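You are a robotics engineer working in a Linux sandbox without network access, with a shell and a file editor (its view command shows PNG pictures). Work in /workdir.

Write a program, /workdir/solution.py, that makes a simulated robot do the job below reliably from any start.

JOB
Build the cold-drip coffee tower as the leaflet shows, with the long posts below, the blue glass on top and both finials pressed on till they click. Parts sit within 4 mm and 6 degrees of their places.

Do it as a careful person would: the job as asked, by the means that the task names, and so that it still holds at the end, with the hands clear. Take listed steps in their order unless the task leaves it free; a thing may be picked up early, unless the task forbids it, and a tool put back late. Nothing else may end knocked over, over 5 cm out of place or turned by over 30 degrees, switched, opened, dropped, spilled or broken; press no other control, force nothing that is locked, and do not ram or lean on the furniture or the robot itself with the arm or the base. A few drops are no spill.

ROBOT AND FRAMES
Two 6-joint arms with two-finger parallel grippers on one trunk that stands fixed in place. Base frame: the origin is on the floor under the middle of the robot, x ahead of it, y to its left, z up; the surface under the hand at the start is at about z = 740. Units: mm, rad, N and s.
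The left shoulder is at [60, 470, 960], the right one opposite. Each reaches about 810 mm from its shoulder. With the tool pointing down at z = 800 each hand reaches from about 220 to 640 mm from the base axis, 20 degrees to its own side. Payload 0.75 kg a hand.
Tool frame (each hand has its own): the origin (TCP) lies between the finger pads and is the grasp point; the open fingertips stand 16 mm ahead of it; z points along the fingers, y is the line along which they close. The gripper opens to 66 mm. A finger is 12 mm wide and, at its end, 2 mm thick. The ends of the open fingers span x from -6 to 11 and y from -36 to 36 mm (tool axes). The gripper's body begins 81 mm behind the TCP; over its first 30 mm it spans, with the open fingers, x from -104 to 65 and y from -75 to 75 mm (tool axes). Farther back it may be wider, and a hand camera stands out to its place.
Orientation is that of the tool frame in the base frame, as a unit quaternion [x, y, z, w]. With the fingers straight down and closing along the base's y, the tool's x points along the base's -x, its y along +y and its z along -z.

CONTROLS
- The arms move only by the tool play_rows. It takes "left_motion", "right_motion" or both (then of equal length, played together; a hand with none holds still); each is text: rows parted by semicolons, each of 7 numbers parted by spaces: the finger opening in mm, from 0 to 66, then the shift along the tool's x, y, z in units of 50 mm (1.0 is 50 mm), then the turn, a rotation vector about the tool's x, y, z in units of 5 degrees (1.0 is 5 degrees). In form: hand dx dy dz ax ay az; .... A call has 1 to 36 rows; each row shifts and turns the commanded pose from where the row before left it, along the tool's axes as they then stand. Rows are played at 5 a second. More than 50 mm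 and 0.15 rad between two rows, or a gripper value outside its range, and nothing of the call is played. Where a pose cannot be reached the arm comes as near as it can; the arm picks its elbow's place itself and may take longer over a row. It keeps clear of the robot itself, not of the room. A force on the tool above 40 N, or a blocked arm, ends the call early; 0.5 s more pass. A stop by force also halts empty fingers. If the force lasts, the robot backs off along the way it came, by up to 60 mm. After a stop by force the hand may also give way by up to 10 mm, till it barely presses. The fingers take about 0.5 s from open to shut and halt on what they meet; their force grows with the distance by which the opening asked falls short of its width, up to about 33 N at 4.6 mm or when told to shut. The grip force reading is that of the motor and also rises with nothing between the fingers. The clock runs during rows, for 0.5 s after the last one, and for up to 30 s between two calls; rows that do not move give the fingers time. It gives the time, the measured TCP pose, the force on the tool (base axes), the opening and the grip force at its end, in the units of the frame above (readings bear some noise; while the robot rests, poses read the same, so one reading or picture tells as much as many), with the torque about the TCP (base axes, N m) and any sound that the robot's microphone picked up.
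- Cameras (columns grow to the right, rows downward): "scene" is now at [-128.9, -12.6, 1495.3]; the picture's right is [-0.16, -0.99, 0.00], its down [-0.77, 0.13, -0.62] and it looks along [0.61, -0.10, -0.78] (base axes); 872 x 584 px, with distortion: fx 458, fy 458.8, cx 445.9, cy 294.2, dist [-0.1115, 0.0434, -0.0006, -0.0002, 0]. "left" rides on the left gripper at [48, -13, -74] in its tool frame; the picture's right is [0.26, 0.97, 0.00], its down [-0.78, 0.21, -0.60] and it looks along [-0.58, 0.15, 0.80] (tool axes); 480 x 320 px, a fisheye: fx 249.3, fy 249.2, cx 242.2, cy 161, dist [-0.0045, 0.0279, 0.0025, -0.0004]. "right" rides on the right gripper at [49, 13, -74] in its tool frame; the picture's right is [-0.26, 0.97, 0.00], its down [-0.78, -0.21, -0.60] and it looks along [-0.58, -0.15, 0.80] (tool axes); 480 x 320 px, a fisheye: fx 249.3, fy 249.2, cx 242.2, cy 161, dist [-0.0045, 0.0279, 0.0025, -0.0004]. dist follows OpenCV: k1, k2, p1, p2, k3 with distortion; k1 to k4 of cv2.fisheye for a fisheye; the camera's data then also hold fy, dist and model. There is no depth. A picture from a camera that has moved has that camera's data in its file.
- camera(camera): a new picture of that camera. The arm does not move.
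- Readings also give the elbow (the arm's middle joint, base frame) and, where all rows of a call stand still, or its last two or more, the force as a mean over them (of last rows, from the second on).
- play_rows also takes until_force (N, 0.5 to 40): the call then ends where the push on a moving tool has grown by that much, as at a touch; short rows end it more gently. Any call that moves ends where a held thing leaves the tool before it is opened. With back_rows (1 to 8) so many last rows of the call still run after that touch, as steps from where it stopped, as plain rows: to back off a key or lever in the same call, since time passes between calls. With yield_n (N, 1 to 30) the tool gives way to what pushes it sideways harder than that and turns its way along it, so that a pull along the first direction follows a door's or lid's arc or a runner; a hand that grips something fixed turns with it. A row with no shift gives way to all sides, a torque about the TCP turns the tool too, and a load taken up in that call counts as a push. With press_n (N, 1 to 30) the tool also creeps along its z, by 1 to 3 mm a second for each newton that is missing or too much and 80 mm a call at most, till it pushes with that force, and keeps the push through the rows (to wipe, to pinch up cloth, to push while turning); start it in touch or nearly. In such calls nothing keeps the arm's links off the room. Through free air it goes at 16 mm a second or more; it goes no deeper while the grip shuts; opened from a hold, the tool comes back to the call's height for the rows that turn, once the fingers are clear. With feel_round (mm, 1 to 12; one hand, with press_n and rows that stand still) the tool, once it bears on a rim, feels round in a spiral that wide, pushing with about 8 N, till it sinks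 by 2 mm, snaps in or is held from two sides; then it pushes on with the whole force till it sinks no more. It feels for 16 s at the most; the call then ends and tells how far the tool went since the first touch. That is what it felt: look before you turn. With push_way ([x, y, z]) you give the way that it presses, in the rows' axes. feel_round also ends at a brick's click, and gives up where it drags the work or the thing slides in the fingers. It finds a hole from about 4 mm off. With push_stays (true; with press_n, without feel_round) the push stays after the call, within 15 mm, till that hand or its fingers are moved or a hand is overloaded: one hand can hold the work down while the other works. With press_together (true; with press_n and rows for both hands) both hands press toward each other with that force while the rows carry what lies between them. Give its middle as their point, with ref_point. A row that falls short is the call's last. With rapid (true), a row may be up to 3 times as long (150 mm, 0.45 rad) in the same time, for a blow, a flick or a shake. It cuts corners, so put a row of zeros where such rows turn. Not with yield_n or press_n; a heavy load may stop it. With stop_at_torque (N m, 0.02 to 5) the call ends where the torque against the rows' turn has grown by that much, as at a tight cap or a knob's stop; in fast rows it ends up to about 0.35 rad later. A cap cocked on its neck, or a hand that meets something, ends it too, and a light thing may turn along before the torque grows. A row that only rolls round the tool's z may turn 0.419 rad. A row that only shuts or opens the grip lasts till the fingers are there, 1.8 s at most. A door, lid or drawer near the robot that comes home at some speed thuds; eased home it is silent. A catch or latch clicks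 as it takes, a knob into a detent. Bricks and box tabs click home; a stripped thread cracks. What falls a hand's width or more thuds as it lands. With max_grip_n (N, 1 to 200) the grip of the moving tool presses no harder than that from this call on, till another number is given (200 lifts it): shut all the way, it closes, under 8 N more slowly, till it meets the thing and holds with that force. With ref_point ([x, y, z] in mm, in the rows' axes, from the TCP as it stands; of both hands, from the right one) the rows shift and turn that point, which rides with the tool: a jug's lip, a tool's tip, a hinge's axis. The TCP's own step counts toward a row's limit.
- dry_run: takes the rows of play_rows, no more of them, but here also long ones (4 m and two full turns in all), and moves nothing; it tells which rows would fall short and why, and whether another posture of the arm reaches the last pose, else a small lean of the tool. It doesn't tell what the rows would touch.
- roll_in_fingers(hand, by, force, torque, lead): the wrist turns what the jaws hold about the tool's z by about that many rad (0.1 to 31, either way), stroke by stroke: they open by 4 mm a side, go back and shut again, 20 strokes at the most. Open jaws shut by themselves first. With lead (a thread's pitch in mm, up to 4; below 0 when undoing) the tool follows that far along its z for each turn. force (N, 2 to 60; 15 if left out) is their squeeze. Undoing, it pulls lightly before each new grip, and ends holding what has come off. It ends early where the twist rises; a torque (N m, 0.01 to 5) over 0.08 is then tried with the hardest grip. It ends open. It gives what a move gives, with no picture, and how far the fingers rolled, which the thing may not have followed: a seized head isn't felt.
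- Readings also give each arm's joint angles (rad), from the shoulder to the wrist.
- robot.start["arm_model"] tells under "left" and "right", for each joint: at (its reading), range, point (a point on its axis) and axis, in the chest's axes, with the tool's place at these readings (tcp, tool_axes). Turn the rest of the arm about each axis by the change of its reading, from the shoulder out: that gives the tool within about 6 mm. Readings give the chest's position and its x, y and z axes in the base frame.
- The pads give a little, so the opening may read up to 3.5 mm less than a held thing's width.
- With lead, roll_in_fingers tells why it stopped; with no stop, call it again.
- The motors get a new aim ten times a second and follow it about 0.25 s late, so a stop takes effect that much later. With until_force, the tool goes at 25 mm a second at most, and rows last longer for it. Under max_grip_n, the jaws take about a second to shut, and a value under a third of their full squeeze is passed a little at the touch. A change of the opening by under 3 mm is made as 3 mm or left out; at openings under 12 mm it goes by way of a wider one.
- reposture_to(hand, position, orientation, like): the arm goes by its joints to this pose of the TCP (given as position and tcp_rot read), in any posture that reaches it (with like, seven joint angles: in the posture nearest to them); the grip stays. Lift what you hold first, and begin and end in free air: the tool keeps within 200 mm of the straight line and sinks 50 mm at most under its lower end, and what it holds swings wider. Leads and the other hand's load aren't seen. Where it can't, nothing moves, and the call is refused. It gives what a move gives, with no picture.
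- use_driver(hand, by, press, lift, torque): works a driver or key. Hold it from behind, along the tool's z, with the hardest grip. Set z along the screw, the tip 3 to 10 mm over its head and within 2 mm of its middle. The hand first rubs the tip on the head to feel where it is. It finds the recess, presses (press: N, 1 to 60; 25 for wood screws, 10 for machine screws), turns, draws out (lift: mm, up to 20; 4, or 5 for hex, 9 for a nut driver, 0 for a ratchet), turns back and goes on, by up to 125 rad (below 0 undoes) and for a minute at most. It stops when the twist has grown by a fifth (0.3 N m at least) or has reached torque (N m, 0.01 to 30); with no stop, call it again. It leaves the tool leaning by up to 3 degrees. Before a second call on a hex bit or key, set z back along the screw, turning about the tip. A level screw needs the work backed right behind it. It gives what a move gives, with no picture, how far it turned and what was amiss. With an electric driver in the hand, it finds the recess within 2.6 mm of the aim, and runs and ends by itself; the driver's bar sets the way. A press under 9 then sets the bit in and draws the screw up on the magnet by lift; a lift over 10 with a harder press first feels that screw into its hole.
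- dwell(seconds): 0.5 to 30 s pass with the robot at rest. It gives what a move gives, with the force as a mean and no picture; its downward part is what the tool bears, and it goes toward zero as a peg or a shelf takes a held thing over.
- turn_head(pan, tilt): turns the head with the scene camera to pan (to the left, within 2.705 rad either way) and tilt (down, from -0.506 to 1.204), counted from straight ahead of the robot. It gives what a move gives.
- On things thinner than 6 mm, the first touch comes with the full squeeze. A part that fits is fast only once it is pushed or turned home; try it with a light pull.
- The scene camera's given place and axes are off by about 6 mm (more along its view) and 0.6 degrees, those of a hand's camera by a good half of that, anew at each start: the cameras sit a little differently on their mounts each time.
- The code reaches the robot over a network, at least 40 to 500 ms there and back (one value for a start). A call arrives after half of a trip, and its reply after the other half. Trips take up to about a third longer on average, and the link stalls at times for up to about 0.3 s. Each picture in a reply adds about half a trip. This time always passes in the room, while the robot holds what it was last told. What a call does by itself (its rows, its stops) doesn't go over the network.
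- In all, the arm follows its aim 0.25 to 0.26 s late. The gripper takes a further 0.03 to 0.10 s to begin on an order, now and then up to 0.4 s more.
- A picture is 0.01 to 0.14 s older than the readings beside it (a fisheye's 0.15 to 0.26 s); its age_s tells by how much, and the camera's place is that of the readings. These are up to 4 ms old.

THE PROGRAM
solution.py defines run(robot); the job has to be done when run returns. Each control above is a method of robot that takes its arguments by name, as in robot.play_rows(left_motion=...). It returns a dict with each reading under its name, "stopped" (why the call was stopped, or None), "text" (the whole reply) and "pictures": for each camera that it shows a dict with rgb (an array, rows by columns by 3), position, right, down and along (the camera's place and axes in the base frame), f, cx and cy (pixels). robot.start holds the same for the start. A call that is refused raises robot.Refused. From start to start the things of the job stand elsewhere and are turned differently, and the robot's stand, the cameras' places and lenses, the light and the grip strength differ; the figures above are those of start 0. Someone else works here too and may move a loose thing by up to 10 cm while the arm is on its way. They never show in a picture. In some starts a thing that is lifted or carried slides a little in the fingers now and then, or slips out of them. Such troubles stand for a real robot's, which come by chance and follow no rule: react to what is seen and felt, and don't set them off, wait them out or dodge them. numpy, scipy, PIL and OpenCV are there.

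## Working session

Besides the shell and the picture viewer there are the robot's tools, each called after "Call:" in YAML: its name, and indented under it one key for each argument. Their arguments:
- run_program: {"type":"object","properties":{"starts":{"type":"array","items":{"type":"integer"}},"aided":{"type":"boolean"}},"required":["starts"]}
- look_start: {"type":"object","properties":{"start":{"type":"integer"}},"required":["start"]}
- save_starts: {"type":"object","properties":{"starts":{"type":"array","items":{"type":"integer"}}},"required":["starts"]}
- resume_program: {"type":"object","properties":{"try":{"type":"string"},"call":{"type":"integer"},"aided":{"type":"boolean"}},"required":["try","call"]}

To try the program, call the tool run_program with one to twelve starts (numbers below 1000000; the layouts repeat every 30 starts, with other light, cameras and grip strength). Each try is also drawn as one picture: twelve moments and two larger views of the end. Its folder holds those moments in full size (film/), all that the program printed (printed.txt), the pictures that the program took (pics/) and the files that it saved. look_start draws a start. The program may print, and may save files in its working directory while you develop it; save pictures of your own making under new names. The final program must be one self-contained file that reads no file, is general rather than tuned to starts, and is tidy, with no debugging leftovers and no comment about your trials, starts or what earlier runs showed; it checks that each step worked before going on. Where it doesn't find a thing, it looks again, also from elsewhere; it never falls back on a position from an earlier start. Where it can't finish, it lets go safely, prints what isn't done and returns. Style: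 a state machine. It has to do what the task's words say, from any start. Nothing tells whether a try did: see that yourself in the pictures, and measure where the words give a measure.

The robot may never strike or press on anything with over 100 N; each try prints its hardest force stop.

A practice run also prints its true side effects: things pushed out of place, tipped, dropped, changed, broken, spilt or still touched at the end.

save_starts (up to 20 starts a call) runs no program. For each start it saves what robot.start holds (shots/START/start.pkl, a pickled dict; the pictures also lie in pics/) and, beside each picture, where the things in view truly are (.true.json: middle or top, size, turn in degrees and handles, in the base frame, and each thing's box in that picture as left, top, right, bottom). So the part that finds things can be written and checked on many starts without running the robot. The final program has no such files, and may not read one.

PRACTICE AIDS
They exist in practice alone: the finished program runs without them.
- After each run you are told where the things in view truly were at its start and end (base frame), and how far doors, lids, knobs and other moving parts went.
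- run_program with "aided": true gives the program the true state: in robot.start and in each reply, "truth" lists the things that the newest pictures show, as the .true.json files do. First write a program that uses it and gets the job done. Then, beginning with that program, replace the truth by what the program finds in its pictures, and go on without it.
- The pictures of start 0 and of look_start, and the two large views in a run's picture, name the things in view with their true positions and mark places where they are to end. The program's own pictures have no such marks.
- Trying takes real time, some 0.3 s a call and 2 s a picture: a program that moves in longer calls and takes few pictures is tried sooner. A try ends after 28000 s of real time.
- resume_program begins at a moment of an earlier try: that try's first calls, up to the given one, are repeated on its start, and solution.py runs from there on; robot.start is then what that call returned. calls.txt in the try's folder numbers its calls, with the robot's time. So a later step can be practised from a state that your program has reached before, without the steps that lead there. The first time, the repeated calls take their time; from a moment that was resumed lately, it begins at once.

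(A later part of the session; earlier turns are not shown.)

```bash
cd /workdir && cat src/45_world.py src/30_view.py
```

```text
# ---------------------------------------------------------------- seeing

FEW_POINTS = 12      # with fewer outline points in view, a picture tells nothing about a body
TABLE_AREA = (185, -660), (790, 540)
AGREES = 0.42        # share of a body's outline that has to be found for the body to count as seen
SURE = 0.62          # and the share from which no better pose is looked for
ASTRAY = np.array([3, 3, 5, 0.1, 0.1, 0.05])      # how a part may lean or hang on whatever it has met


def on_table(shift, turn_angle=0.0):
    return np.array([shift, shift, 0, 0, 0, turn_angle])


def anyhow(shift, turn_angle):
    return np.array([shift] * 3 + [turn_angle] * 3)


def table_grid(xs, ys):
    return np.stack(np.meshgrid(xs, ys, [TABLE]), -1)[:, :, 0]


def tilted(kind, lean, count, sweep=2 * np.pi):
    """Poses in which a part with this lean rests on the table's origin, at so many bearings."""
    shape, axes = SHAPES[kind], about_y(lean)
    height = TABLE - (shape.points @ axes[2]).min() * (lean > 0)
    rest = Pose(height * UP - (axes @ shape.middle) * (1, 1, 0), axes)
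    return [Pose(R=about_z(sweep * k / count)) * rest for k in range(count)]


def standing(kind):
    """The poses in which a part may stand."""
    return tilted(kind, 0, *{"base": (18, np.pi), "bridge": (24, np.pi), "board": (48, 2 * np.pi)}.get(kind, (1,)))


def leans_of(kind):
    """The leans at which a round part may lie, or stand on its head."""
    if kind not in BALANCE:
        return []
    _, _, radii, heights = SHAPES[kind].bands.T[:4]
    hull = ConvexHull(np.c_[np.r_[radii, -radii, 0], np.r_[heights, heights, SHAPES[kind].high[2]]])
    leans = []
    for (x, z, _), ends in zip(hull.equations, hull.points[hull.simplices]):
        along = (ends - (0, BALANCE[kind])) @ (z, -x)
        if x > -0.01 and z > -0.9 and along.min() < 0 < along.max() and np.ptp(along) > 12:
            leans.append(np.arctan2(abs(x), -z))
    return leans


class World:
    """The arms, cameras and parts, and the fitting of their models to pictures."""

    def __init__(self, start):
        self.belief = Belief()
        self.random = np.random.default_rng(0)
        self.arms = [Arm(name, self.belief, start) for name in ("left", "right")]
        self.head = HeadCamera(self.belief)
        self.parts = [Part(kind, self.belief) for kind in (
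            "base", "board", "long post", "long post", "short post", "short post", "bridge", "bridge", "blue glass",
            "carafe", "amber glass", "lid", "finial", "finial", "filter")]
        self.base, self.board = self.parts[:2]
        for part, x in zip(self.parts[2:6], PEGS):
            part.put(Pose((x, 0, RACK)), np.array([0.3, 0.3, 0.1, 0.008, 0.008, 0]), self.board)
        self.backdrop = np.array([[2000.0, 0, 0]])        # points on the leaflet and the wall
        self.beyond = cKDTree(self.backdrop)              # spots of the table's plane that are no table
        self.bare_table = None

    @property
    def missing(self):
        return [part for part in self.parts if part.anchor is None or part.doubted]

    @property
    def floor(self):
        """How low the arms may go: while parts are missing, they keep above them."""
        return TABLE + (170 if self.bare_table is None else 85 if self.missing else 0)

    def read(self, reply, moved):
        for arm in self.arms:
            arm.read(reply)
        self.belief.forget(moved.slop)
        self.belief.loosen(moved.slop, SLOP)
        self.belief.loosen(moved.offsets, 0.2 * SLOP)

    def other(self, arm):
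        return self.arms[arm is self.arms[0]]

    def bodies(self):
        return [part for part in self.parts if part.known] + [finger for arm in self.arms for finger in arm.fingers]

    def screens(self, camera):
        """Balls that stand for whatever of the arms may hide things from this camera."""
        count = len(LINK_RADII)
        return np.vstack([arm.balls(arm.q, arm.opening)[:count + len(HAND_BALLS) * (arm.camera is not camera)]
                          for arm in self.arms])

    def open_view(self, camera, picture):
        view = View(picture)
        camera.register(view)
        view.pose = camera.pose
        eye, table = view.pose.p, table_grid(np.arange(240, 720, 12.0), np.arange(-500, 400, 12.0)).reshape(-1, 3)
        table = table[view.shows(view.pixels(table)) & ~screened(eye, table, self.screens(camera))]
        covered = np.isfinite(cast_all([(body.shape, body.pose) for body in self.bodies()], eye, unit(table - eye))[0])
        view.balance(table[~covered], np.array([225.0, 222.0, 215.0]) if camera.white is None else camera.white)
        camera.white = view.white
        return view

    def outlines(self, view, camera, wanted, step=3.0):
        bodies = self.bodies()
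        view.pose = camera.pose
        return Outlines(view, [(body.shape, body.pose) for body in bodies],
                        [bodies.index(body) for body in wanted], self.screens(camera), step)

    def jump(self, view, camera, wanted, slot):
        """Moves one slot of the belief, within its spread, to where the wanted bodies match the colours best."""
        values, vectors = np.linalg.eigh(self.belief.cov[slot, slot])
        root = vectors * np.sqrt(np.maximum(values, 0))
        lines, bodies, own = self.outlines(view, camera, wanted, 4.0), self.bodies(), camera.motion()
        if len(lines.owner) < FEW_POINTS:
            return
        chosen = np.arange(0, len(lines.owner), 1 + len(lines.owner) // 250)
        motions = {number: (bodies[number].motion() - own)[:, slot] @ root for number in set(lines.owner)}
        rates = np.array([lines.rates[i] @ motions[lines.owner[i]] for i in chosen])
        sizes, vectors = np.linalg.eigh(np.einsum("pik,pil->kl", rates, rates) / len(chosen))
        sizes = np.sqrt(np.maximum(sizes, 1e-9))
        if sizes.max() < 1.5:
            return
        rates, best, spread = rates @ vectors, np.zeros(len(sizes)), 1.3 * sizes.max()
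        for count in (1500, 500, 300, 200, 200):
            tries = best + self.random.normal(size=(count, len(sizes))) * np.minimum(1.3, spread / sizes) * (sizes > 0.7)
            tries[0] = best
            score = lines.match(view, chosen, (rates @ tries.T).transpose(2, 0, 1), min(spread / 2, 8))
            best = tries[(score - 0.004 * (tries ** 2).sum(1)).argmax()]
            if spread < 1.5:
                break
            spread /= 2.8
        self.belief.mean[slot] += root @ vectors @ best

    def evidence(self, view, camera, wanted, reach):
        """What the edges near the outlines say about the belief, and for each body in view the share found."""
        lines, bodies, own = self.outlines(view, camera, wanted), self.bodies(), camera.motion()
        offsets, quality = lines.search(view, reach)
        size = len(self.belief.mean)
        information, pull, shares = np.zeros((size, size)), np.zeros(size), {}
        for number in np.unique(lines.owner):
            body, mine = bodies[number], lines.owner == number
            if mine.sum() < FEW_POINTS:
                continue
            miss, trust, slack = offsets[mine], lines.trust[mine], lines.slack[mine].mean()
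            shares[body] = np.average((np.abs(miss) < 0.45 * reach + 0.1 + slack) & (quality[mine] > 0.2), weights=trust)
            middle = lines.world[mine].mean(0)
            rates = np.c_[np.einsum("pi,pik->pk", lines.normal[mine], lines.rates[mine]) @ lever(middle), 1 + 0 * miss]
            scale = 0.3 * (reach + slack)
            weights = trust * quality[mine] / (1 + (miss / scale) ** 2) / scale ** 2 * 0.5
            shift = 0.5 * body.shape.vague + 0.12 * length(middle - view.pose.p) / view.focal[0]
            fault = np.square(np.r_[anyhow(shift, 0.1 * shift / 30), 0.3 + 0.5 * slack])
            local = rates.T @ (rates * weights[:, None])
            damping = np.linalg.inv(np.eye(7) + local * fault)
            motion = lever(-middle) @ (body.motion() - own)
            information += motion.T @ (damping @ local)[:6, :6] @ motion
            pull += motion.T @ (damping @ rates.T @ (weights * miss))[:6]
        return information, pull, shares

    def fit(self, view, camera, wanted=None):
        """Updates the belief from a view; tells for each body in it the share of its outline that was found."""
        belief = self.belief
        if wanted is None:
            wanted = [body for body in self.bodies() if body.slot
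                      or body.arm.opening > 3 and (body.arm.calibrated or body.arm.camera is camera)]
        prior, cov, shares = belief.mean.copy(), belief.cov, {}
        own = [finger for finger in wanted if finger.kind == "finger" and finger.arm.camera is camera]
        if own:
            self.jump(view, camera, own, camera.error)
        self.jump(view, camera, [body for body in wanted if body not in own and body.slot], camera.slot)
        for body in wanted:
            if body.slot and self.spread(body, view) > 1.2:
                self.jump(view, camera, self.group(body), body.slot)
        for reach, least in ((4.5, 0.3), (3, 0.35), (2, AGREES), (2, AGREES)):
            information, pull, found = self.evidence(view, camera, wanted, reach)
            shares.update(found)
            if min(found.values(), default=1) < least:
                wanted = [body for body in wanted if found.get(body, 1) >= least]
                information, pull, _ = self.evidence(view, camera, wanted, reach)
            cov = np.linalg.solve(np.eye(len(prior)) + belief.cov @ information, belief.cov)
            belief.mean = prior + cov @ (pull + information @ (belief.mean - prior))
        belief.cov = (cov + cov.T) / 2
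        view.pose = camera.pose
        return shares

    def seek(self, part, view, camera, share, sigmas):
        """Searches round a part's pose for one that shows more of its outline than this share; tells the best share."""
        belief = self.belief
        best = mean, cov = belief.mean, belief.cov
        for scale, scatter in ((0.5, 0), (1, 0), (0.6, 1), (0.6, 1)):
            belief.mean, belief.cov = mean.copy(), cov.copy()
            part.loosen(scale * sigmas)
            belief.mean[part.slot] += scatter * self.random.multivariate_normal(
                np.zeros(6), (belief.cov - cov)[part.slot, part.slot], check_valid="ignore")
            found = self.fit(view, camera, self.group(part)).get(part, 0)
            if found > max(share + 0.12, AGREES):
                share, best = found, (belief.mean, belief.cov)
            if share > 0.75:
                break
        belief.mean, belief.cov = best
        view.pose = camera.pose
        return share

    def spread(self, part, view):
        """Roughly how many pixels the part may be off by its own uncertainty."""
        sigmas = np.sqrt(np.abs(np.diag(self.belief.cov)[part.slot]))
        return ((sigmas[:3].max() + sigmas[3:].max() * part.shape.reach) * view.focal[0]
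                / length(part.middle - view.pose.p))

    def group(self, part):
        """The part and those that stand on it."""
        return [part] + [rider for rider in self.parts if rider.carrier is part]

    def likely_places(self, part, view, camera, rests):
        """Poses on the table where the picture has the part's colours in a patch of its size, the best first."""
        (x0, y0), (x1, y1) = TABLE_AREA
        shape, group = part.shape, self.group(part)
        step = 3.0 if shape.reach < 45 else 5.0
        spots = table_grid(np.arange(x0, x1, step), np.arange(y0, y1, step)).reshape(-1, 3)
        spots = spots[np.isinf(self.beyond.query(spots, distance_upper_bound=4)[0])] - TABLE * UP
        plates = {plate: top for plate, top in ((self.base, PLATE), (self.board, RACK)) if part.kind in BALANCE}
        for plate, top in plates.items():
            if plate.known:
                spots[(np.abs(plate.pose.into(spots)) < plate.shape.high)[:, :2].all(1), 2] = top
        colours = view.odds[..., sorted({stuff for member in group for stuff in member.shape.stuffs})].sum(-1)
        middles = spots + rests[0].out(shape.middle)
        pixels = view.pixels(middles)
        size = shape.reach * view.focal[0] / (1.3 * (view.pose.p[2] - TABLE))
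        near, around = (view.sample(cv2.blur(colours, (int(k * size) | 1,) * 2), pixels) for k in (1.2, 4))
        keep = np.flatnonzero(view.shows(pixels, -10) & (near > 0.1))
        keep = keep[~screened(view.pose.p, middles[keep] + 10 * UP, self.screens(camera) * (1, 1, 1, 0.8))]
        if not len(keep):
            return
        skin = np.vstack([shape.skin] + [rider.local.out(rider.shape.skin) for rider in group[1:]])
        spots, probes, scores = spots[keep], skin[self.random.choice(len(skin), 60)], []
        for rest in rests:
            pixels = view.pixels(spots[:, None] + rest.out(probes))
            scores.append(np.where(view.shows(pixels), view.sample(colours, pixels), 0.3).mean(1) - around[keep])
        scores = np.array(scores)
        taken = [other.pose.out(other.shape.skin) for other in self.parts
                 if other.known and other not in group and other not in plates]
        taken = cKDTree(np.vstack(taken + [np.zeros((1, 3))]))
        while scores.max() > 0.2:
            r, s = np.unravel_index(scores.argmax(), scores.shape)
            pose = rests[r].shifted(spots[s])
            alike = [np.trace(rest.R.T @ pose.R) > 2.5 for rest in rests]
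            scores[np.ix_(alike, np.linalg.norm(spots - spots[s], axis=1) < 0.3 * shape.reach + 8)] = 0
            if (taken.query(pose.out(probes), distance_upper_bound=4)[0] < 4).mean() < 0.12:
                yield pose

    def find(self, part, view, camera, share, fallen):
        """Searches all of a view for a pose that suits a part clearly better than the believed one, of this share.

        Tells the share of the pose that is then believed. Lying poses are tried only if the part may have fallen.
        """
        belief, group, close = self.belief, self.group(part), camera is not self.head
        before = best = belief.mean, belief.cov, part.anchor, part.carrier
        record = max(share + 0.08, 0.6)
        for lean in [0] + leans_of(part.kind) * fallen:
            rests = tilted(part.kind, lean, 30 if lean < 3 else 1) if lean else standing(part.kind)
            for pose in islice(self.likely_places(part, view, camera, rests), 6 * (record < 0.92)):
                belief.mean, belief.cov = before[0].copy(), before[1].copy()
                part.put(pose, on_table(5, 0.12 * (len(rests) > 1)) + 0.4 * ASTRAY * (lean > 0))
                shares = self.fit(view, camera, group)
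                found, handicap = np.mean(list(shares.values())) if part in shares else 0, 0.04 * (lean > 0)
                if close and fallen and part.kind in STYLES and 0.35 < found < 0.75:
                    found, handicap = self.seek(part, view, camera, found, 1.5 * ASTRAY), 0.08
                if found - handicap > record:
                    share, record, best = found, found - handicap, (belief.mean, belief.cov, part.anchor, None)
                if found > 0.85:
                    break
            belief.mean, belief.cov, part.anchor, part.carrier = before
            view.pose = camera.pose
        belief.mean, belief.cov, part.anchor, part.carrier = best
        view.pose = camera.pose
        return share

    def map_table(self, view):
        """Finds from the head's view where the table is bare, and where the leaflet and the wall begin."""
        grid = table_grid(np.arange(180, 1000, 5.0), np.arange(-750, 600, 5.0))
        points, eye = grid.reshape(-1, 3), view.pose.p
        pixels = view.pixels(points)
        parts = [(part.shape, part.pose) for part in self.parts if part.known]
        covered = np.isfinite(cast_all(parts, eye, unit(points - eye))[0]) | screened(eye, points, self.screens(self.head))
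        grey = cv2.GaussianBlur(view.rgb.mean(2), (0, 0), 0.8)
        printed = cv2.dilate(1 - grey / np.maximum(cv2.morphologyEx(grey, cv2.MORPH_CLOSE, np.ones((9, 9))), 1), None)
        plain = (view.sample(view.odds[..., TOP] + view.odds[..., STEEL], pixels) > 0.5) & (view.sample(printed, pixels) < 0.08)
        covered, plain, shown = (a.reshape(grid.shape[:2]).astype(np.uint8) for a in (covered, plain, view.shows(pixels)))
        covered = cv2.dilate(covered, np.ones((7, 7)))
        strange = cv2.morphologyEx((1 - plain) & (1 - covered) & shown, cv2.MORPH_CLOSE, np.ones((17, 17)))
        strange = cv2.morphologyEx(strange, cv2.MORPH_OPEN, np.ones((17, 17)))
        foot = grid[(strange > cv2.erode(strange, np.ones((3, 3)))) & (grid[..., 0] > 480) & (grid[..., 1] > -640)
                    & (grid[..., 1] < 300)][::2]
        self.backdrop = np.vstack([self.backdrop] + [foot + (0.4 * z - 5, 0, z) for z in range(0, 280, 12)])
        self.beyond = cKDTree(np.vstack([self.backdrop, grid[(strange > 0) & (grid[..., 0] > 480)]]))
        bare = cv2.erode((plain | covered) & shown & (1 - strange), np.ones((7, 7)), borderValue=0) > 0
        bare &= (grid[..., 0] > 255) & (grid[..., 0] < 640) & (np.abs(grid[..., 1]) < 500)
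        self.bare_table = grid[::2, ::2][bare[::2, ::2]]

# ---------------------------------------------------------------- pictures

def colour_features(rgb):
    """Brightness and two hue ratios, as logarithms, of colours given relative to the table's white."""
    r, g, b = np.moveaxis(np.log(np.maximum(rgb, 0) + 0.04), -1, 0)
    return np.stack([(r + g + b) / 3, r - g, g - b], -1)


def stuff_odds(rgb):
    """For each colour the probability of each stuff."""
    features = colour_features(rgb).astype(np.float32)
    odds = np.zeros(features.shape[:-1] + (OTHER + 1,), np.float32)
    for stuff, share, mean, triangle in PALETTE:
        root = np.zeros((3, 3), np.float32)
        root[np.tril_indices(3)] = triangle
        z = (features - np.float32(mean)) @ np.linalg.inv(root).T
        odds[..., stuff] += share / np.linalg.det(root) * (1 + (z * z).sum(-1) / 8) ** -5.5
    odds[..., OTHER] += 1.5
    return odds / odds.sum(-1, keepdims=True)


class View:
    """One picture with its lens and the pose that the robot gave for it."""

    def __init__(self, picture):
        self.rgb = np.asarray(picture["rgb"], np.float32)
        self.size = np.array(self.rgb.shape[1::-1])
        self.focal = np.array([picture["f"], picture.get("fy", picture["f"])])
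        self.centre = np.array([picture["cx"], picture["cy"]])
        self.dist = np.r_[picture.get("dist", []), np.zeros(5)]
        self.fisheye = picture.get("model") == "fisheye"
        u, _, v = np.linalg.svd(np.array([picture["right"], picture["down"], picture["along"]], float).T)
        self.given = Pose(picture["position"], u @ v)
        self.pose = self.given
        self.white = None
        self.odds = None

    def pixels(self, points):
        """Where points of the base frame show; far outside the picture if they lie behind the lens."""
        x, y, z = np.moveaxis(self.pose.into(points), -1, 0)
        k = self.dist
        if self.fisheye:
            radius = np.maximum(np.hypot(x, y), 1e-9)
            angle = np.minimum(np.arctan2(radius, z), 1.5)
            a2 = angle * angle
            scale = angle * (1 + a2 * (k[0] + a2 * (k[1] + a2 * (k[2] + a2 * k[3])))) / radius
            x, y = x * scale, y * scale
        else:
            z = np.maximum(z, 1e-3)
            x, y = np.clip(x / z, -3, 3), np.clip(y / z, -3, 3)
            r2 = x * x + y * y
            scale = 1 + r2 * (k[0] + r2 * (k[1] + r2 * k[4]))
            x, y = (x * scale + 2 * k[2] * x * y + k[3] * (r2 + 2 * x * x),
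                    y * scale + k[2] * (r2 + 2 * y * y) + 2 * k[3] * x * y)
        return np.stack([x, y], -1) * self.focal + self.centre

    def shows(self, pixels, margin=3):
        return ((pixels >= margin) & (pixels <= self.size - 1 - margin)).all(-1)

    def sample(self, image, pixels):
        flat = pixels.reshape(-1, 2).astype(np.float32)
        padded = np.resize(flat, (len(flat) // 512 + 1, 512, 2))
        values = cv2.remap(image, padded, None, cv2.INTER_LINEAR, borderMode=cv2.BORDER_REPLICATE)
        return values.reshape(-1, *image.shape[2:])[:len(flat)].reshape(pixels.shape[:-1] + image.shape[2:])

    def balance(self, table, fallback):
        """Takes the colour at these points of the table as white, and works out what stuff each pixel may show."""
        colours = self.sample(self.rgb, self.pixels(table)) if len(table) else np.zeros((0, 3))
        bright = colours.min(1)
        self.white = fallback
        if len(colours) > 100 and np.percentile(bright, 80) > 110:
            level = np.percentile(bright, 80)
            self.white = np.median(colours[(bright > 0.88 * level) & (bright < 1.08 * level)], 0)
        self.odds = stuff_odds(self.rgb / self.white)

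    def chance(self, pixels, stuff):
        """Probability of the given stuff at the given pixels."""
        x, y = np.moveaxis(np.clip(np.rint(pixels), 0, self.size - 1).astype(int), -1, 0)
        return self.odds[y, x, stuff]


DECK_FRONT, DECK_TOP = 170.0, 833.0      # the robot's own deck, which carries the arms


def cast_all(bodies, eye, rays):
    """First hit of each ray among (shape, pose) pairs: depth, stuff and the body's number."""
    depth, stuff, owner = np.full(len(rays), np.inf), np.full(len(rays), OTHER), np.full(len(rays), -1)
    for number, (shape, pose) in enumerate(bodies):
        d, s = shape.cast(pose.into(eye), rays @ pose.R)
        nearer = d < depth
        depth[nearer], stuff[nearer], owner[nearer] = d[nearer], s[nearer], number
    return depth, stuff, owner


def screened(eye, points, balls):
    """Which points the robot's deck or one of the balls hides from the eye."""
    sight = points - eye
    far = np.linalg.norm(sight, axis=1)[:, None]
    along = sight / far @ (balls[:, :3] - eye).T
    miss = ((balls[:, :3] - eye) ** 2).sum(1) - along ** 2
    hidden = ((miss < balls[:, 3] ** 2) & (along > 0) & (along < far)).any(1)
    if eye[0] < DECK_FRONT:
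        hidden |= eye[2] + sight[:, 2] * (DECK_FRONT + 4 - eye[0]) / np.maximum(sight[:, 0], 1e-6) < DECK_TOP
    return hidden


class Outlines:
    """The outline points that the wanted bodies should show in a view, about one in every few pixels."""

    def __init__(self, view, bodies, wanted, balls, step=3.0):
        eye, found = view.pose.p, []
        for number in wanted:
            shape, pose = bodies[number]
            middle = pose.out(shape.middle)
            spread = view.focal[0] * shape.reach / max(length(middle - eye) - shape.reach, 1)
            if not view.shows(view.pixels(middle), -2 * spread):
                continue
            points, tangents, across, inside = shape.outline(pose.into(eye))
            world, tangents = pose.out(points), tangents @ pose.R.T
            pixels = view.pixels(world)
            pieces = np.linalg.norm(view.pixels(world + tangents) - pixels, axis=1)
            marks = np.floor(np.cumsum(np.minimum(pieces, step)) / np.clip(pieces.sum() / 60, step / 2, step))
            keep = (np.diff(marks, prepend=0) > 0) & view.shows(pixels, 4) & ~screened(eye, world, balls)
            found.append((np.full(keep.sum(), number), world[keep], tangents[keep], (across @ pose.R.T)[keep],
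                          inside[keep]))
        empty = (np.zeros(0, int), *np.zeros((3, 0, 3)), np.zeros(0, int))
        owner, world, tangents, across, inside = (np.concatenate(c) for c in zip(empty, *found))
        sight = world - eye
        far = np.linalg.norm(sight, axis=1)
        pixel = (far / view.focal[0])[:, None] * across
        rays = np.vstack([sight + k * pixel for k in (-1.2, -0.2, 0.2, 1.5, 3.5)])
        depth, stuff, hit = (a.reshape(5, -1) for a in cast_all(bodies, eye, unit(rays)))
        keep = ((hit[1] == owner) & (stuff[0] == inside) & (stuff[1] == inside) & (stuff[2] != inside)
                & (stuff[3] != inside) & (stuff[2] == stuff[3]) & (depth[2] > far - 4)
                & ~((stuff[4] == UNSEEN) | ((stuff[4] == BLACK) & (depth[4] < far - 4))))
        self.owner, self.world, self.inside = owner[keep], world[keep], inside[keep]
        self.trust = np.where(world[:, 2] < TABLE + 4, 0.15, np.where(depth[2] - far < 4, 0.5, 1.0))[keep]
        self.slack = np.minimum(np.array([shape.vague for shape, _ in bodies])[self.owner] * view.focal[0] / far[keep], 3)
        self.pixels = view.pixels(self.world)
        along = unit(view.pixels(self.world + 0.1 * unit(tangents[keep])) - self.pixels)
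        normal = along[:, ::-1] * (1, -1)
        outward = view.pixels(self.world + 0.1 * across[keep]) - self.pixels
        self.normal = normal * np.sign((normal * outward).sum(1))[:, None]
        rates = (view.pixels(self.world[:, None] + 0.05 * np.eye(3)) - self.pixels[:, None]).transpose(0, 2, 1) / 0.05
        self.rates = np.concatenate([rates, np.cross(self.world[:, None], rates)], 2)

    def match(self, view, chosen, shifts, blur):
        """For each set of pixel shifts of the chosen points, how much more their stuff shows inside than outside."""
        steps = (1.5 + blur * (np.arange(len(chosen)) * 0.618 % 1))[:, None] * self.normal[chosen]
        pixels, stuff = self.pixels[chosen] + shifts, self.inside[chosen]
        return (view.chance(pixels - steps, stuff) - view.chance(pixels + steps, stuff)).mean(-1)

    def search(self, view, reach):
        """Looks along each point's normal for its edge: the offset in pixels and a quality from 0 to 1."""
        reach = (reach + self.slack)[:, None]
        steps = np.arange(-2 * int(reach.max(initial=0) + 4), 2 * int(reach.max(initial=0) + 4) + 1) / 2
        line = self.pixels[:, None] + steps[:, None] * self.normal[:, None]
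        side = self.normal[:, None, ::-1] * (1, -1)
        colour = sum(view.sample(view.rgb, line + k * side) for k in (-1, 0, 1)) / (3 * view.white)
        own = view.chance(line, self.inside[:, None])
        slope = np.linalg.norm(colour[:, 9:-5] - colour[:, 5:-9], axis=2)
        deeper = view.chance(line[:, 2:-12] - 1.5 * self.slack[:, None, None] * self.normal[:, None], self.inside[:, None])
        inner = np.maximum(deeper, own[:, 4:-10])
        outer = np.minimum(own[:, 10:-4], own[:, 12:-2])
        peak = (slope >= np.roll(slope, 1, 1)) & (slope > np.roll(slope, -1, 1))
        offsets = steps[7:-7]
        quality = peak * np.tanh(slope / 0.1) ** 2 * np.sqrt(inner) * (1 - 0.85 * outer) * (np.abs(offsets) <= reach)
        best = (quality * np.exp(-0.5 * (offsets / reach) ** 2)).argmax(1)
        rows = np.arange(len(best))
        left, top, right = (slope[rows, np.clip(best + k, 0, len(offsets) - 1)] for k in (-2, 0, 2))
        fine = np.clip(0.5 * (left - right) / np.minimum(left - 2 * top + right, -1e-6), -0.5, 0.5)
        return offsets[best] + fine, quality[rows, best]
```

```bash
cd /workdir && cat src/50_plan.py
```

```text
# ---------------------------------------------------------------- planning

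RELAY = 5.0          # what an extra stop on the table counts for, in units of strain
APPROACH = 55.0      # how far from a part the hand first stops to look
HOVER = 22.0         # how far above the first possible touch a carried part first stops
TOPPLED = 0.7        # the lean from which a part counts as lying
SIGHT = unit(np.array([-0.40, -0.08, 0.91]))      # where the right hand's camera sees past the open fingers


Stance = namedtuple("Stance", "cost spin postures")
Outlook = namedtuple("Outlook", "gone added")             # parts that will have left, and points that will be taken
Plan = namedtuple("Plan", "cost part arm hold stop")      # stop: a resting place on the way, or None


class Style:
    """How a kind of part is handled.

    height and width tell where the pads take it, opening how wide they come, play how far to the side
    it may be off as it enters its seat, and lift how far it has to rise to be free of a peg or a seat.
    """

    def __init__(self, height, width, opening, play, pitch=20, slant=0, mass=0.03, lift=42):
        self.height, self.width, self.opening, self.play, self.lift = height, width, opening, play, lift
        self.pitch, self.slant, self.mass = pitch * DEGREE, slant * DEGREE, mass


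STYLES = {
    "carafe": Style(38, 60, WIDE, 2.2, pitch=30, slant=50, mass=0.12),
    "long post": Style(84, 19, 36, 1.9, pitch=30),
    "short post": Style(54, 19, 36, 1.9, pitch=30),
    "bridge": Style(12.5, 28, 44, 1.8, pitch=15),
    "amber glass": Style(46, 55, WIDE, 2.2, pitch=30, slant=50, mass=0.12),
    "blue glass": Style(60, 58, WIDE, 2.2, pitch=30, slant=50, mass=0.12),
    "filter": Style(62, 13, 32, 2.5, lift=70),
    "finial": Style(18, 21, 40, 1.6),
    "lid": Style(26, 17, 36, 1.9),
}


class Hold:
    """A way to hold a part: the tool's pose in the part's frame, and how much it is to be avoided."""

    def __init__(self, style, point, yaw, pitch, width=None, cost=0.0, shy=0.0):
        axes = heading(yaw, pitch)
        self.tool = Pose(np.asarray(point) - axes @ (PAD + shy * UP), axes)
        self.width = width or style.width
        self.opening = min(WIDE, style.opening - style.width + self.width)
        self.cost = cost + ((pitch - style.pitch) / 0.55) ** 2
        self.back = -axes.T @ heading(yaw, max(pitch, style.slant))[:, 2]

    def beside(self, tool, back=0.0, rise=0.0):
        """The tool's pose drawn back along its way of approach, and raised."""
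        return tool.shifted(back * tool.R @ self.back + rise * UP)


def holds_of(kind):
    style = STYLES[kind]
    if kind != "bridge":
        return [Hold(style, (0, 0, style.height), 0, pitch) for pitch in np.r_[0:50:10, 45:86:5] * DEGREE]
    holds = []
    for pitch in np.arange(0, 46, 15) * DEGREE:
        for flip in (0, np.pi):
            holds.append(Hold(style, (50, 0, style.height), flip, pitch))
            for angle in np.array([50, 90, 130]) * DEGREE:
                point = 29.7 * np.cos(angle), 29.7 * np.sin(angle), style.height
                holds.append(Hold(style, point, angle + flip + np.pi / 2, pitch, 11.8, 1.5 + 3 * pitch))
    return holds


def fallen_holds_of(kind):
    """Holds for a part that lies on its side or on its head; a thin one is taken with the very tips of the fingers."""
    style = STYLES[kind]
    height, width = (9.7, 59) if kind == "lid" else (style.height, style.width)
    return [Hold(style, (0, 0, height if pitch < 100 else min(height, SHAPES[kind].middle[2])), 0, pitch * DEGREE,
                 width, shy=max(0, 12.5 - width / 2)) for pitch in np.r_[40:100:5, 100:150:10]]


HOLDS = {kind: holds_of(kind) for kind in STYLES}
FALLEN_HOLDS = {kind: fallen_holds_of(kind) for kind in STYLES if kind in BALANCE}


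def spins_of(kind):
    """The turns about its own axis that leave a part looking the same."""
    return [Pose(R=about_z(a)) for a in np.arange(0, 360, 180 if kind == "bridge" else 6) * DEGREE]


def lift_of(part):
    """How far a part is raised straight up when it is taken."""
    return 25.0 if part.carrier is None else STYLES[part.kind].lift


def strain(q):
    """How awkward a posture is: wrist rolled far or nearly straight, elbow nearly straight or folded, shoulder low."""
    excess = np.maximum(0, [(1.0 - q[2]) / 0.3, (q[2] - 2.7) / 0.15, (q[1] - 1.1) / 0.07,
                            (0.45 - abs(q[4])) / 0.2, (0.25 - abs(q[4])) / 0.05])
    return (q[3] / 1.1) ** 2 + (q[5] / 1.7) ** 2 + 0.5 * (q[4] < 0) + excess @ excess


def unhandiness(pose, arm):
    """What it counts for that a part is left leaning, and with its top pointing away from the arm."""
    return 20 * pose.lean - 6 * pose.R[:2, 2] @ unit((arm.shoulder - pose.p)[:2])


def span(a, b):
    """Roughly how many millimetres the hand travels between two postures."""
    return np.linalg.norm((np.asarray(b) - a) * (600, 600, 450, 200, 220, 100), axis=-1)


def grow_way(start, goal, free, random):
    """Grows a tree of free steps from either end until they meet; gives the way without its detours, or None."""
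    trees = [[(start, None)], [(goal, None)]]
    for attempt in range(700):
        target = start + random.random() * (goal - start) + random.normal(size=6) * (0.3, 0.35, 0.35, 0.3, 0.3, 0.3)
        target, tips = np.clip(target - (0, 0.25, 0, 0, 0, 0), *LIMITS), []
        for tree, steps in zip(trees[::1 - 2 * (attempt % 2)], (2, 99)):
            node = tree[span(target, [q for q, _ in tree]).argmin()]
            for _ in range(steps):
                far = span(node[0], target)
                q = node[0] + (target - node[0]) * min(1, 45 / max(far, 1))
                if far < 1 or not free(node[0], q):
                    break
                node = q, node
                tree.append(node)
            tips.append(node)
            target = node[0]
        if span(tips[0][0], tips[1][0]) < 1:
            halves = [[], []]
            for half, node in zip(halves, tips[::1 - 2 * (attempt % 2)]):
                while node:
                    half.append(node[0])
                    node = node[1]
            rest, way = halves[0][::-1][1:] + halves[1][1:], [start]
            while rest:
                index = next((i for i in range(len(rest) - 1, 0, -1) if free(way[-1], rest[i])), 0)
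                way, rest = way + [rest[index]], rest[index + 1:]
            return way
    return None


class Room:
    """The free space around one arm as things stand."""

    def __init__(self, world, arm, touched=None, other=None, outlook=None):
        """touched: a part that the fingers may touch; other: balls of the other arm, if not where it is now."""
        self.arm = arm
        outlook = outlook or Outlook([], np.zeros((0, 3)))
        skins = {part: part.pose.out(part.shape.skin) for part in world.parts
                 if part.known and part is not arm.held and part not in outlook.gone}
        fixed = [world.backdrop, outlook.added]
        self.things = cKDTree(np.vstack(fixed + list(skins.values())))
        self.untouched = cKDTree(np.vstack(fixed + [skin for part, skin in skins.items() if part is not touched]))
        partner = world.other(arm)
        self.other = partner.balls(partner.q, partner.opening) if other is None else other
        self.floor = world.floor
        self.load = np.zeros((0, 3))
        if arm.held:
            skin = arm.held.shape.skin
            self.load = arm.held.local.out(skin[::1 + len(skin) // 60])

    def clearance(self, q, opening, loaded=False):
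        """By how much the nearest piece of the arm, and of its load if asked, is farther from harm than it must be."""
        balls = self.arm.balls(q, opening)
        links, hand = len(LINK_RADII), len(LINK_RADII) + len(HAND_BALLS)
        if loaded and len(self.load):
            balls = np.vstack([balls, np.c_[self.arm.tool(q).out(self.load), np.full(len(self.load), 3)]])
        centres, radii = balls[:, :3], balls[:, 3]
        x, y, z = centres.T
        gaps = np.r_[self.things.query(centres[:hand], distance_upper_bound=130)[0] - 8,
                     self.untouched.query(centres[hand:], distance_upper_bound=100)[0] - 2]
        ground = np.where(y > 570, TABLE + 180, np.where(y < -670, TABLE + 100, self.floor))
        gaps[3:] = np.minimum(gaps, z - ground - 6 * (np.arange(len(z)) < hand))[3:]
        gaps = np.minimum(gaps, np.hypot(np.maximum(x - DECK_FRONT, 0), np.maximum(z - DECK_TOP, 0)) - 10)
        column = np.hypot(np.hypot(x - 60, np.abs(y) - 470), np.maximum(z - 950, 0)) - 85
        gaps[links:] = np.minimum(gaps, column)[links:]
        for others, first in ((self.other, 0), (balls[:3], links)):
            apart = np.linalg.norm(centres[first:, None] - others[:, :3], axis=2) - others[:, 3]
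            gaps[first:] = np.minimum(gaps[first:], apart.min(1, initial=999) - 15)
        return float((gaps - radii).min())

    def raised(self, q, rise):
        """The posture with the hand higher, and drawn in as far as the reach demands."""
        pose = self.arm.tool(q)
        inward = unit((self.arm.shoulder - pose.p) * (1, 1, 0))
        for draw in (0, 0.3, 0.6, 1):
            result = self.arm.joints(pose.shifted(rise * (UP + draw * inward)), q)
            if result is not None and result[2] > min(q[2], 0.7):
                return result
        return q

    def route(self, goal, opening, random):
        """Postures by which to reach the goal, or None; near either end the margin may be as small as it is there."""
        start = self.arm.q
        ends = [(q, self.clearance(q, opening, True)) for q in (start, goal)]

        def free(a, b):
            for t in sorted(np.linspace(0, 1, 2 + int(span(a, b) / (8 + margin)))[1:], key=lambda t: abs(t - 0.6)):
                q = a + t * (b - a)
                if self.clearance(q, opening, True) < min(margin, *(gap - 2 + 0.15 * span(q, end) for end, gap in ends)):
                    return False
            return True

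        for margin in (20, 12, 6):
            for first, last in sorted(product((0, 50, 110, 190), repeat=2), key=sum):
                way = [start, self.raised(start, first), self.raised(goal, last), goal]
                if all(free(a, b) for a, b in zip(way, way[1:])):
                    return way[1:]
            way = grow_way(start, goal, free, random)
            if way:
                return way[1:]
        return None

    def stance(self, pose, kind, hold, tool, offsets):
        """The best turn of a part about its axis for the tool to be at it, and at each (back, rise) from there.

        tool is the tool's pose in the part's frame. Returns a Stance, or None.
        """
        options = []
        for spin in spins_of(kind):
            q = self.arm.joints(pose * spin * tool)
            if q is not None and (pose.lean < TOPPLED or abs((pose * spin * tool).R[2, 1]) < 0.1):
                options.append((strain(q), spin, q))
        best = None
        for cost, spin, q in sorted(options, key=lambda option: option[0]):
            if best and cost > best.cost:
                break
            postures = [q] + [self.arm.joints(hold.beside(pose * spin * tool, *offset), q) for offset in offsets]
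            if any(p is None or p[4] * q[4] < 0 or abs(p[4]) < 0.08 for p in postures):
                continue
            gaps = [self.clearance(p, hold.opening) for p in postures]
            cost = max(map(strain, postures)) + (max(0, 20 - min(gaps[1:])) / 14) ** 2 + 4 * max(0, -min(gaps))
            if min(gaps) > -4 and (not best or cost < best.cost):
                best = Stance(cost, spin, postures)
        return best


class Planner:
    """Chooses arms, holds, resting places and viewpoints."""

    def __init__(self, world):
        self.world = world

    def room(self, arm, part, outlook=None):
        """The room of an arm that handles a part, supposing that the other arm makes way."""
        return Room(self.world, arm, part, np.zeros((0, 4)), outlook)

    def taking(self, room, part, hold):
        return room.stance(part.pose, part.kind, hold, hold.tool, ((APPROACH, 0), (25, 0), (0, lift_of(part))))

    def setting(self, room, part, hold, place, entry, tool=None):
        return room.stance(place, part.kind, hold, tool or hold.tool, ((0, entry + HOVER), (25, 0), (APPROACH, 0)))

    def costs(self, part, holds, stance_of, outlook):
        """For each arm and hold that has a stance its cost, the cheapest first."""
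        rooms = [self.room(arm, part, outlook) for arm in self.world.arms]
        found = [((room.arm, hold), stance.cost + hold.cost / 2) for room in rooms for hold in holds[part.kind]
                 if (stance := stance_of(room, hold))]
        return dict(sorted(found, key=lambda entry: entry[1]))

    def takings(self, part, outlook=None):
        holds = FALLEN_HOLDS if part.kind in BALANCE and part.pose.lean > TOPPLED else HOLDS
        return self.costs(part, holds, lambda room, hold: self.taking(room, part, hold), outlook)

    def settings(self, part, seat, entry, outlook=None):
        return self.costs(part, HOLDS, lambda room, hold: self.setting(room, part, hold, seat, entry), outlook)

    def transfer(self, part, takings, settings):
        """The cheapest way to bring a part to a seat, or None.

        Where no hold suits both ends, the part is first set down on the table, to be taken anew.
        """
        plans = [Plan(takings[key] + settings[key], part, *key, None) for key in takings if key in settings]
        if min((plan.cost for plan in plans), default=99) > RELAY + min(settings.values(), default=0):
            plans.append(self.shunt(part, takings, settings) or self.turn_over(part, takings))
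        return min(filter(None, plans), key=lambda plan: plan.cost, default=None)

    def shunt(self, part, takings, settings, outlook=None, shun=None):
        """The best way to set a part down where it can then be taken for its seat, or None."""
        if not takings or not settings:
            return None
        plans = []
        rooms = [{arm: self.room(arm, part, when) for arm in self.world.arms} for when in (None, outlook)]
        for spot in self.resting_places(part, [next(iter(table))[0] for table in (takings, settings)], shun=shun):
            ends = []
            for table, room in zip((takings, settings), rooms):
                options = ((table[arm, hold] + hold.cost / 2 + found.cost, arm, hold) for arm, hold in table
                           if (found := self.setting(room[arm], part, hold, spot, 0)))
                ends.append(min(islice(options, 3), key=lambda end: end[0], default=None))
            if all(ends):
                plans.append(Plan(RELAY + 0.5 * ends[0][0] + ends[1][0], part, *ends[0][1:], spot))
        return min(plans, key=lambda plan: plan.cost, default=None)

    def turn_over(self, part, takings):
        """The best way to lay a fallen part down anew, more upright or with its top towards the arm, or None."""
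        plans = []
        for arm in self.world.arms * (part.pose.lean > TOPPLED):
            room, holds = self.room(arm, part), [hold for taker, hold in takings if taker is arm]
            for spot, hold in product(self.lying_places(part, arm) if holds else [], holds):
                if spot.lean < part.pose.lean + 0.2 and (stance := self.setting(room, part, hold, spot, 0)):
                    cost = takings[arm, hold] + stance.cost + unhandiness(spot, arm)
                    plans.append(Plan(2 * RELAY + cost, part, arm, hold, spot))
        return min(plans, key=lambda plan: plan.cost, default=None)

    def way_down(self, part, arm, hold):
        """The best resting place for a part as it is held, or None."""
        room = self.room(arm, part)
        options = [(stance.cost + unhandiness(spot, arm), spot)
                   for spot in self.resting_places(part, [arm]) + self.lying_places(part, arm)
                   if (stance := self.setting(room, part, hold, spot, 0, part.local.inverse()))]
        return min(options, key=lambda option: option[0], default=(0, None))[1]

    def unblock(self, part, loose):
        """The best way to move aside a neighbour that keeps the hands from a part, or None."""
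        plans, now = [], min(self.takings(part).values(), default=99)
        for other in loose:
            if other is not part and other.kind in STYLES and length((other.pose.p - part.pose.p)[:2]) < 200:
                later = min(self.takings(part, Outlook([other], np.zeros((0, 3)))).values(), default=99)
                takings = self.takings(other) if later < now - 2 * RELAY else {}
                plan = self.shunt(other, takings, takings, shun=part)
                if plan:
                    plans.append(plan._replace(cost=plan.cost + later))
        return min(plans, key=lambda plan: plan.cost, default=None)

    def lying_places(self, part, arm):
        """Free places for a part on its side; the lid is let go aslant, and drops onto its plug."""
        leans = [lean for lean in leans_of(part.kind) if lean < 3] + [TOPPLED + 0.02] * (part.kind == "lid")
        return self.resting_places(part, [arm], [rest for lean in leans for rest in tilted(part.kind, lean, 12)])

    def resting_places(self, part, arms, rests=None, shun=None):
        """A few free places on the table that suit the arms, well away from a part that is to be shunned."""
        world, spots = self.world, self.world.bare_table
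        others = cKDTree(np.vstack([world.backdrop] + [other.pose.out(other.shape.skin) for other in world.parts
                                                       if other.known and other is not part])[:, :2])
        table, places = cKDTree(spots), []
        rests = standing(part.kind)[::6] if rests is None else rests
        for rest in rests:
            points = spots[:, None] + rest.out(part.shape.skin[:: 1 + len(part.shape.skin) // 40]) * (1, 1, 0)
            gaps = others.query(points[..., :2])[0].min(1)
            costs = (np.maximum(0, 85 - gaps) / 25) ** 2 + 99 * ((gaps < 28) | (table.query(points)[0].max(1) > 25))
            if shun:
                costs += 99 * (np.linalg.norm(spots - shun.pose.p, axis=1) < 200)
            costs += 2 * np.mean([((np.linalg.norm((spots - arm.shoulder)[:, :2], axis=1) - 500) / 120) ** 2
                                  for arm in arms], 0)
            for _ in range(5 if len(rests) == 1 else 2):
                best = costs.argmin()
                if costs[best] < 99:
                    places.append(rest.shifted(spots[best] - TABLE * UP))
                costs[np.linalg.norm(spots - spots[best], axis=1) < 60] = 99
        return places

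    def viewpoints(self, room, points, distance, pitch, across=None, margin=20):
        """Postures from which the arm's camera sees the points, the best first; across is another line of sight."""
        arm, middle, options = room.arm, np.mean(points, 0), []
        for swing in np.arange(-75, 76, 15) * DEGREE:
            for lean in np.arange(-20, 61, 10) * DEGREE:
                axes = heading(arm.bearing(middle) + swing, lean)
                sight = axes @ (SIGHT * (1, arm.side, 1))
                for far in distance * np.array([1, 1.25, 1.55, 2, 2.6]):
                    q = arm.joints(Pose(middle - far * sight - axes @ arm.camera.mount.p, axes))
                    if q is not None and abs(q[3]) < 1.45:
                        cost = 0.4 * strain(q) + ((lean - pitch) / 0.35) ** 2 + 3 * (far / distance - 1)
                        if across is not None:
                            cost += 4 * (unit(sight[:2]) @ unit(across[:2])) ** 2
                        options.append((cost, q, middle - far * sight))
        found = []
        things = [(part.shape, part.pose) for part in self.world.parts if part.known and not part.carrier in self.world.arms]
        for cost, q, eye in sorted(options, key=lambda option: option[0]):
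            if len(found) >= 5 and cost > min(c for c, _ in found) or len(found) > 40:
                break
            if room.clearance(q, WIDE) > margin:
                far = np.linalg.norm(points - eye, axis=1)
                hidden = screened(eye, points, room.other) | (cast_all(things, eye, unit(points - eye))[0] < far - 25)
                found.append((cost + 10 * hidden.mean(), q))
        return [q for _, q in sorted(found, key=lambda option: option[0])]
```

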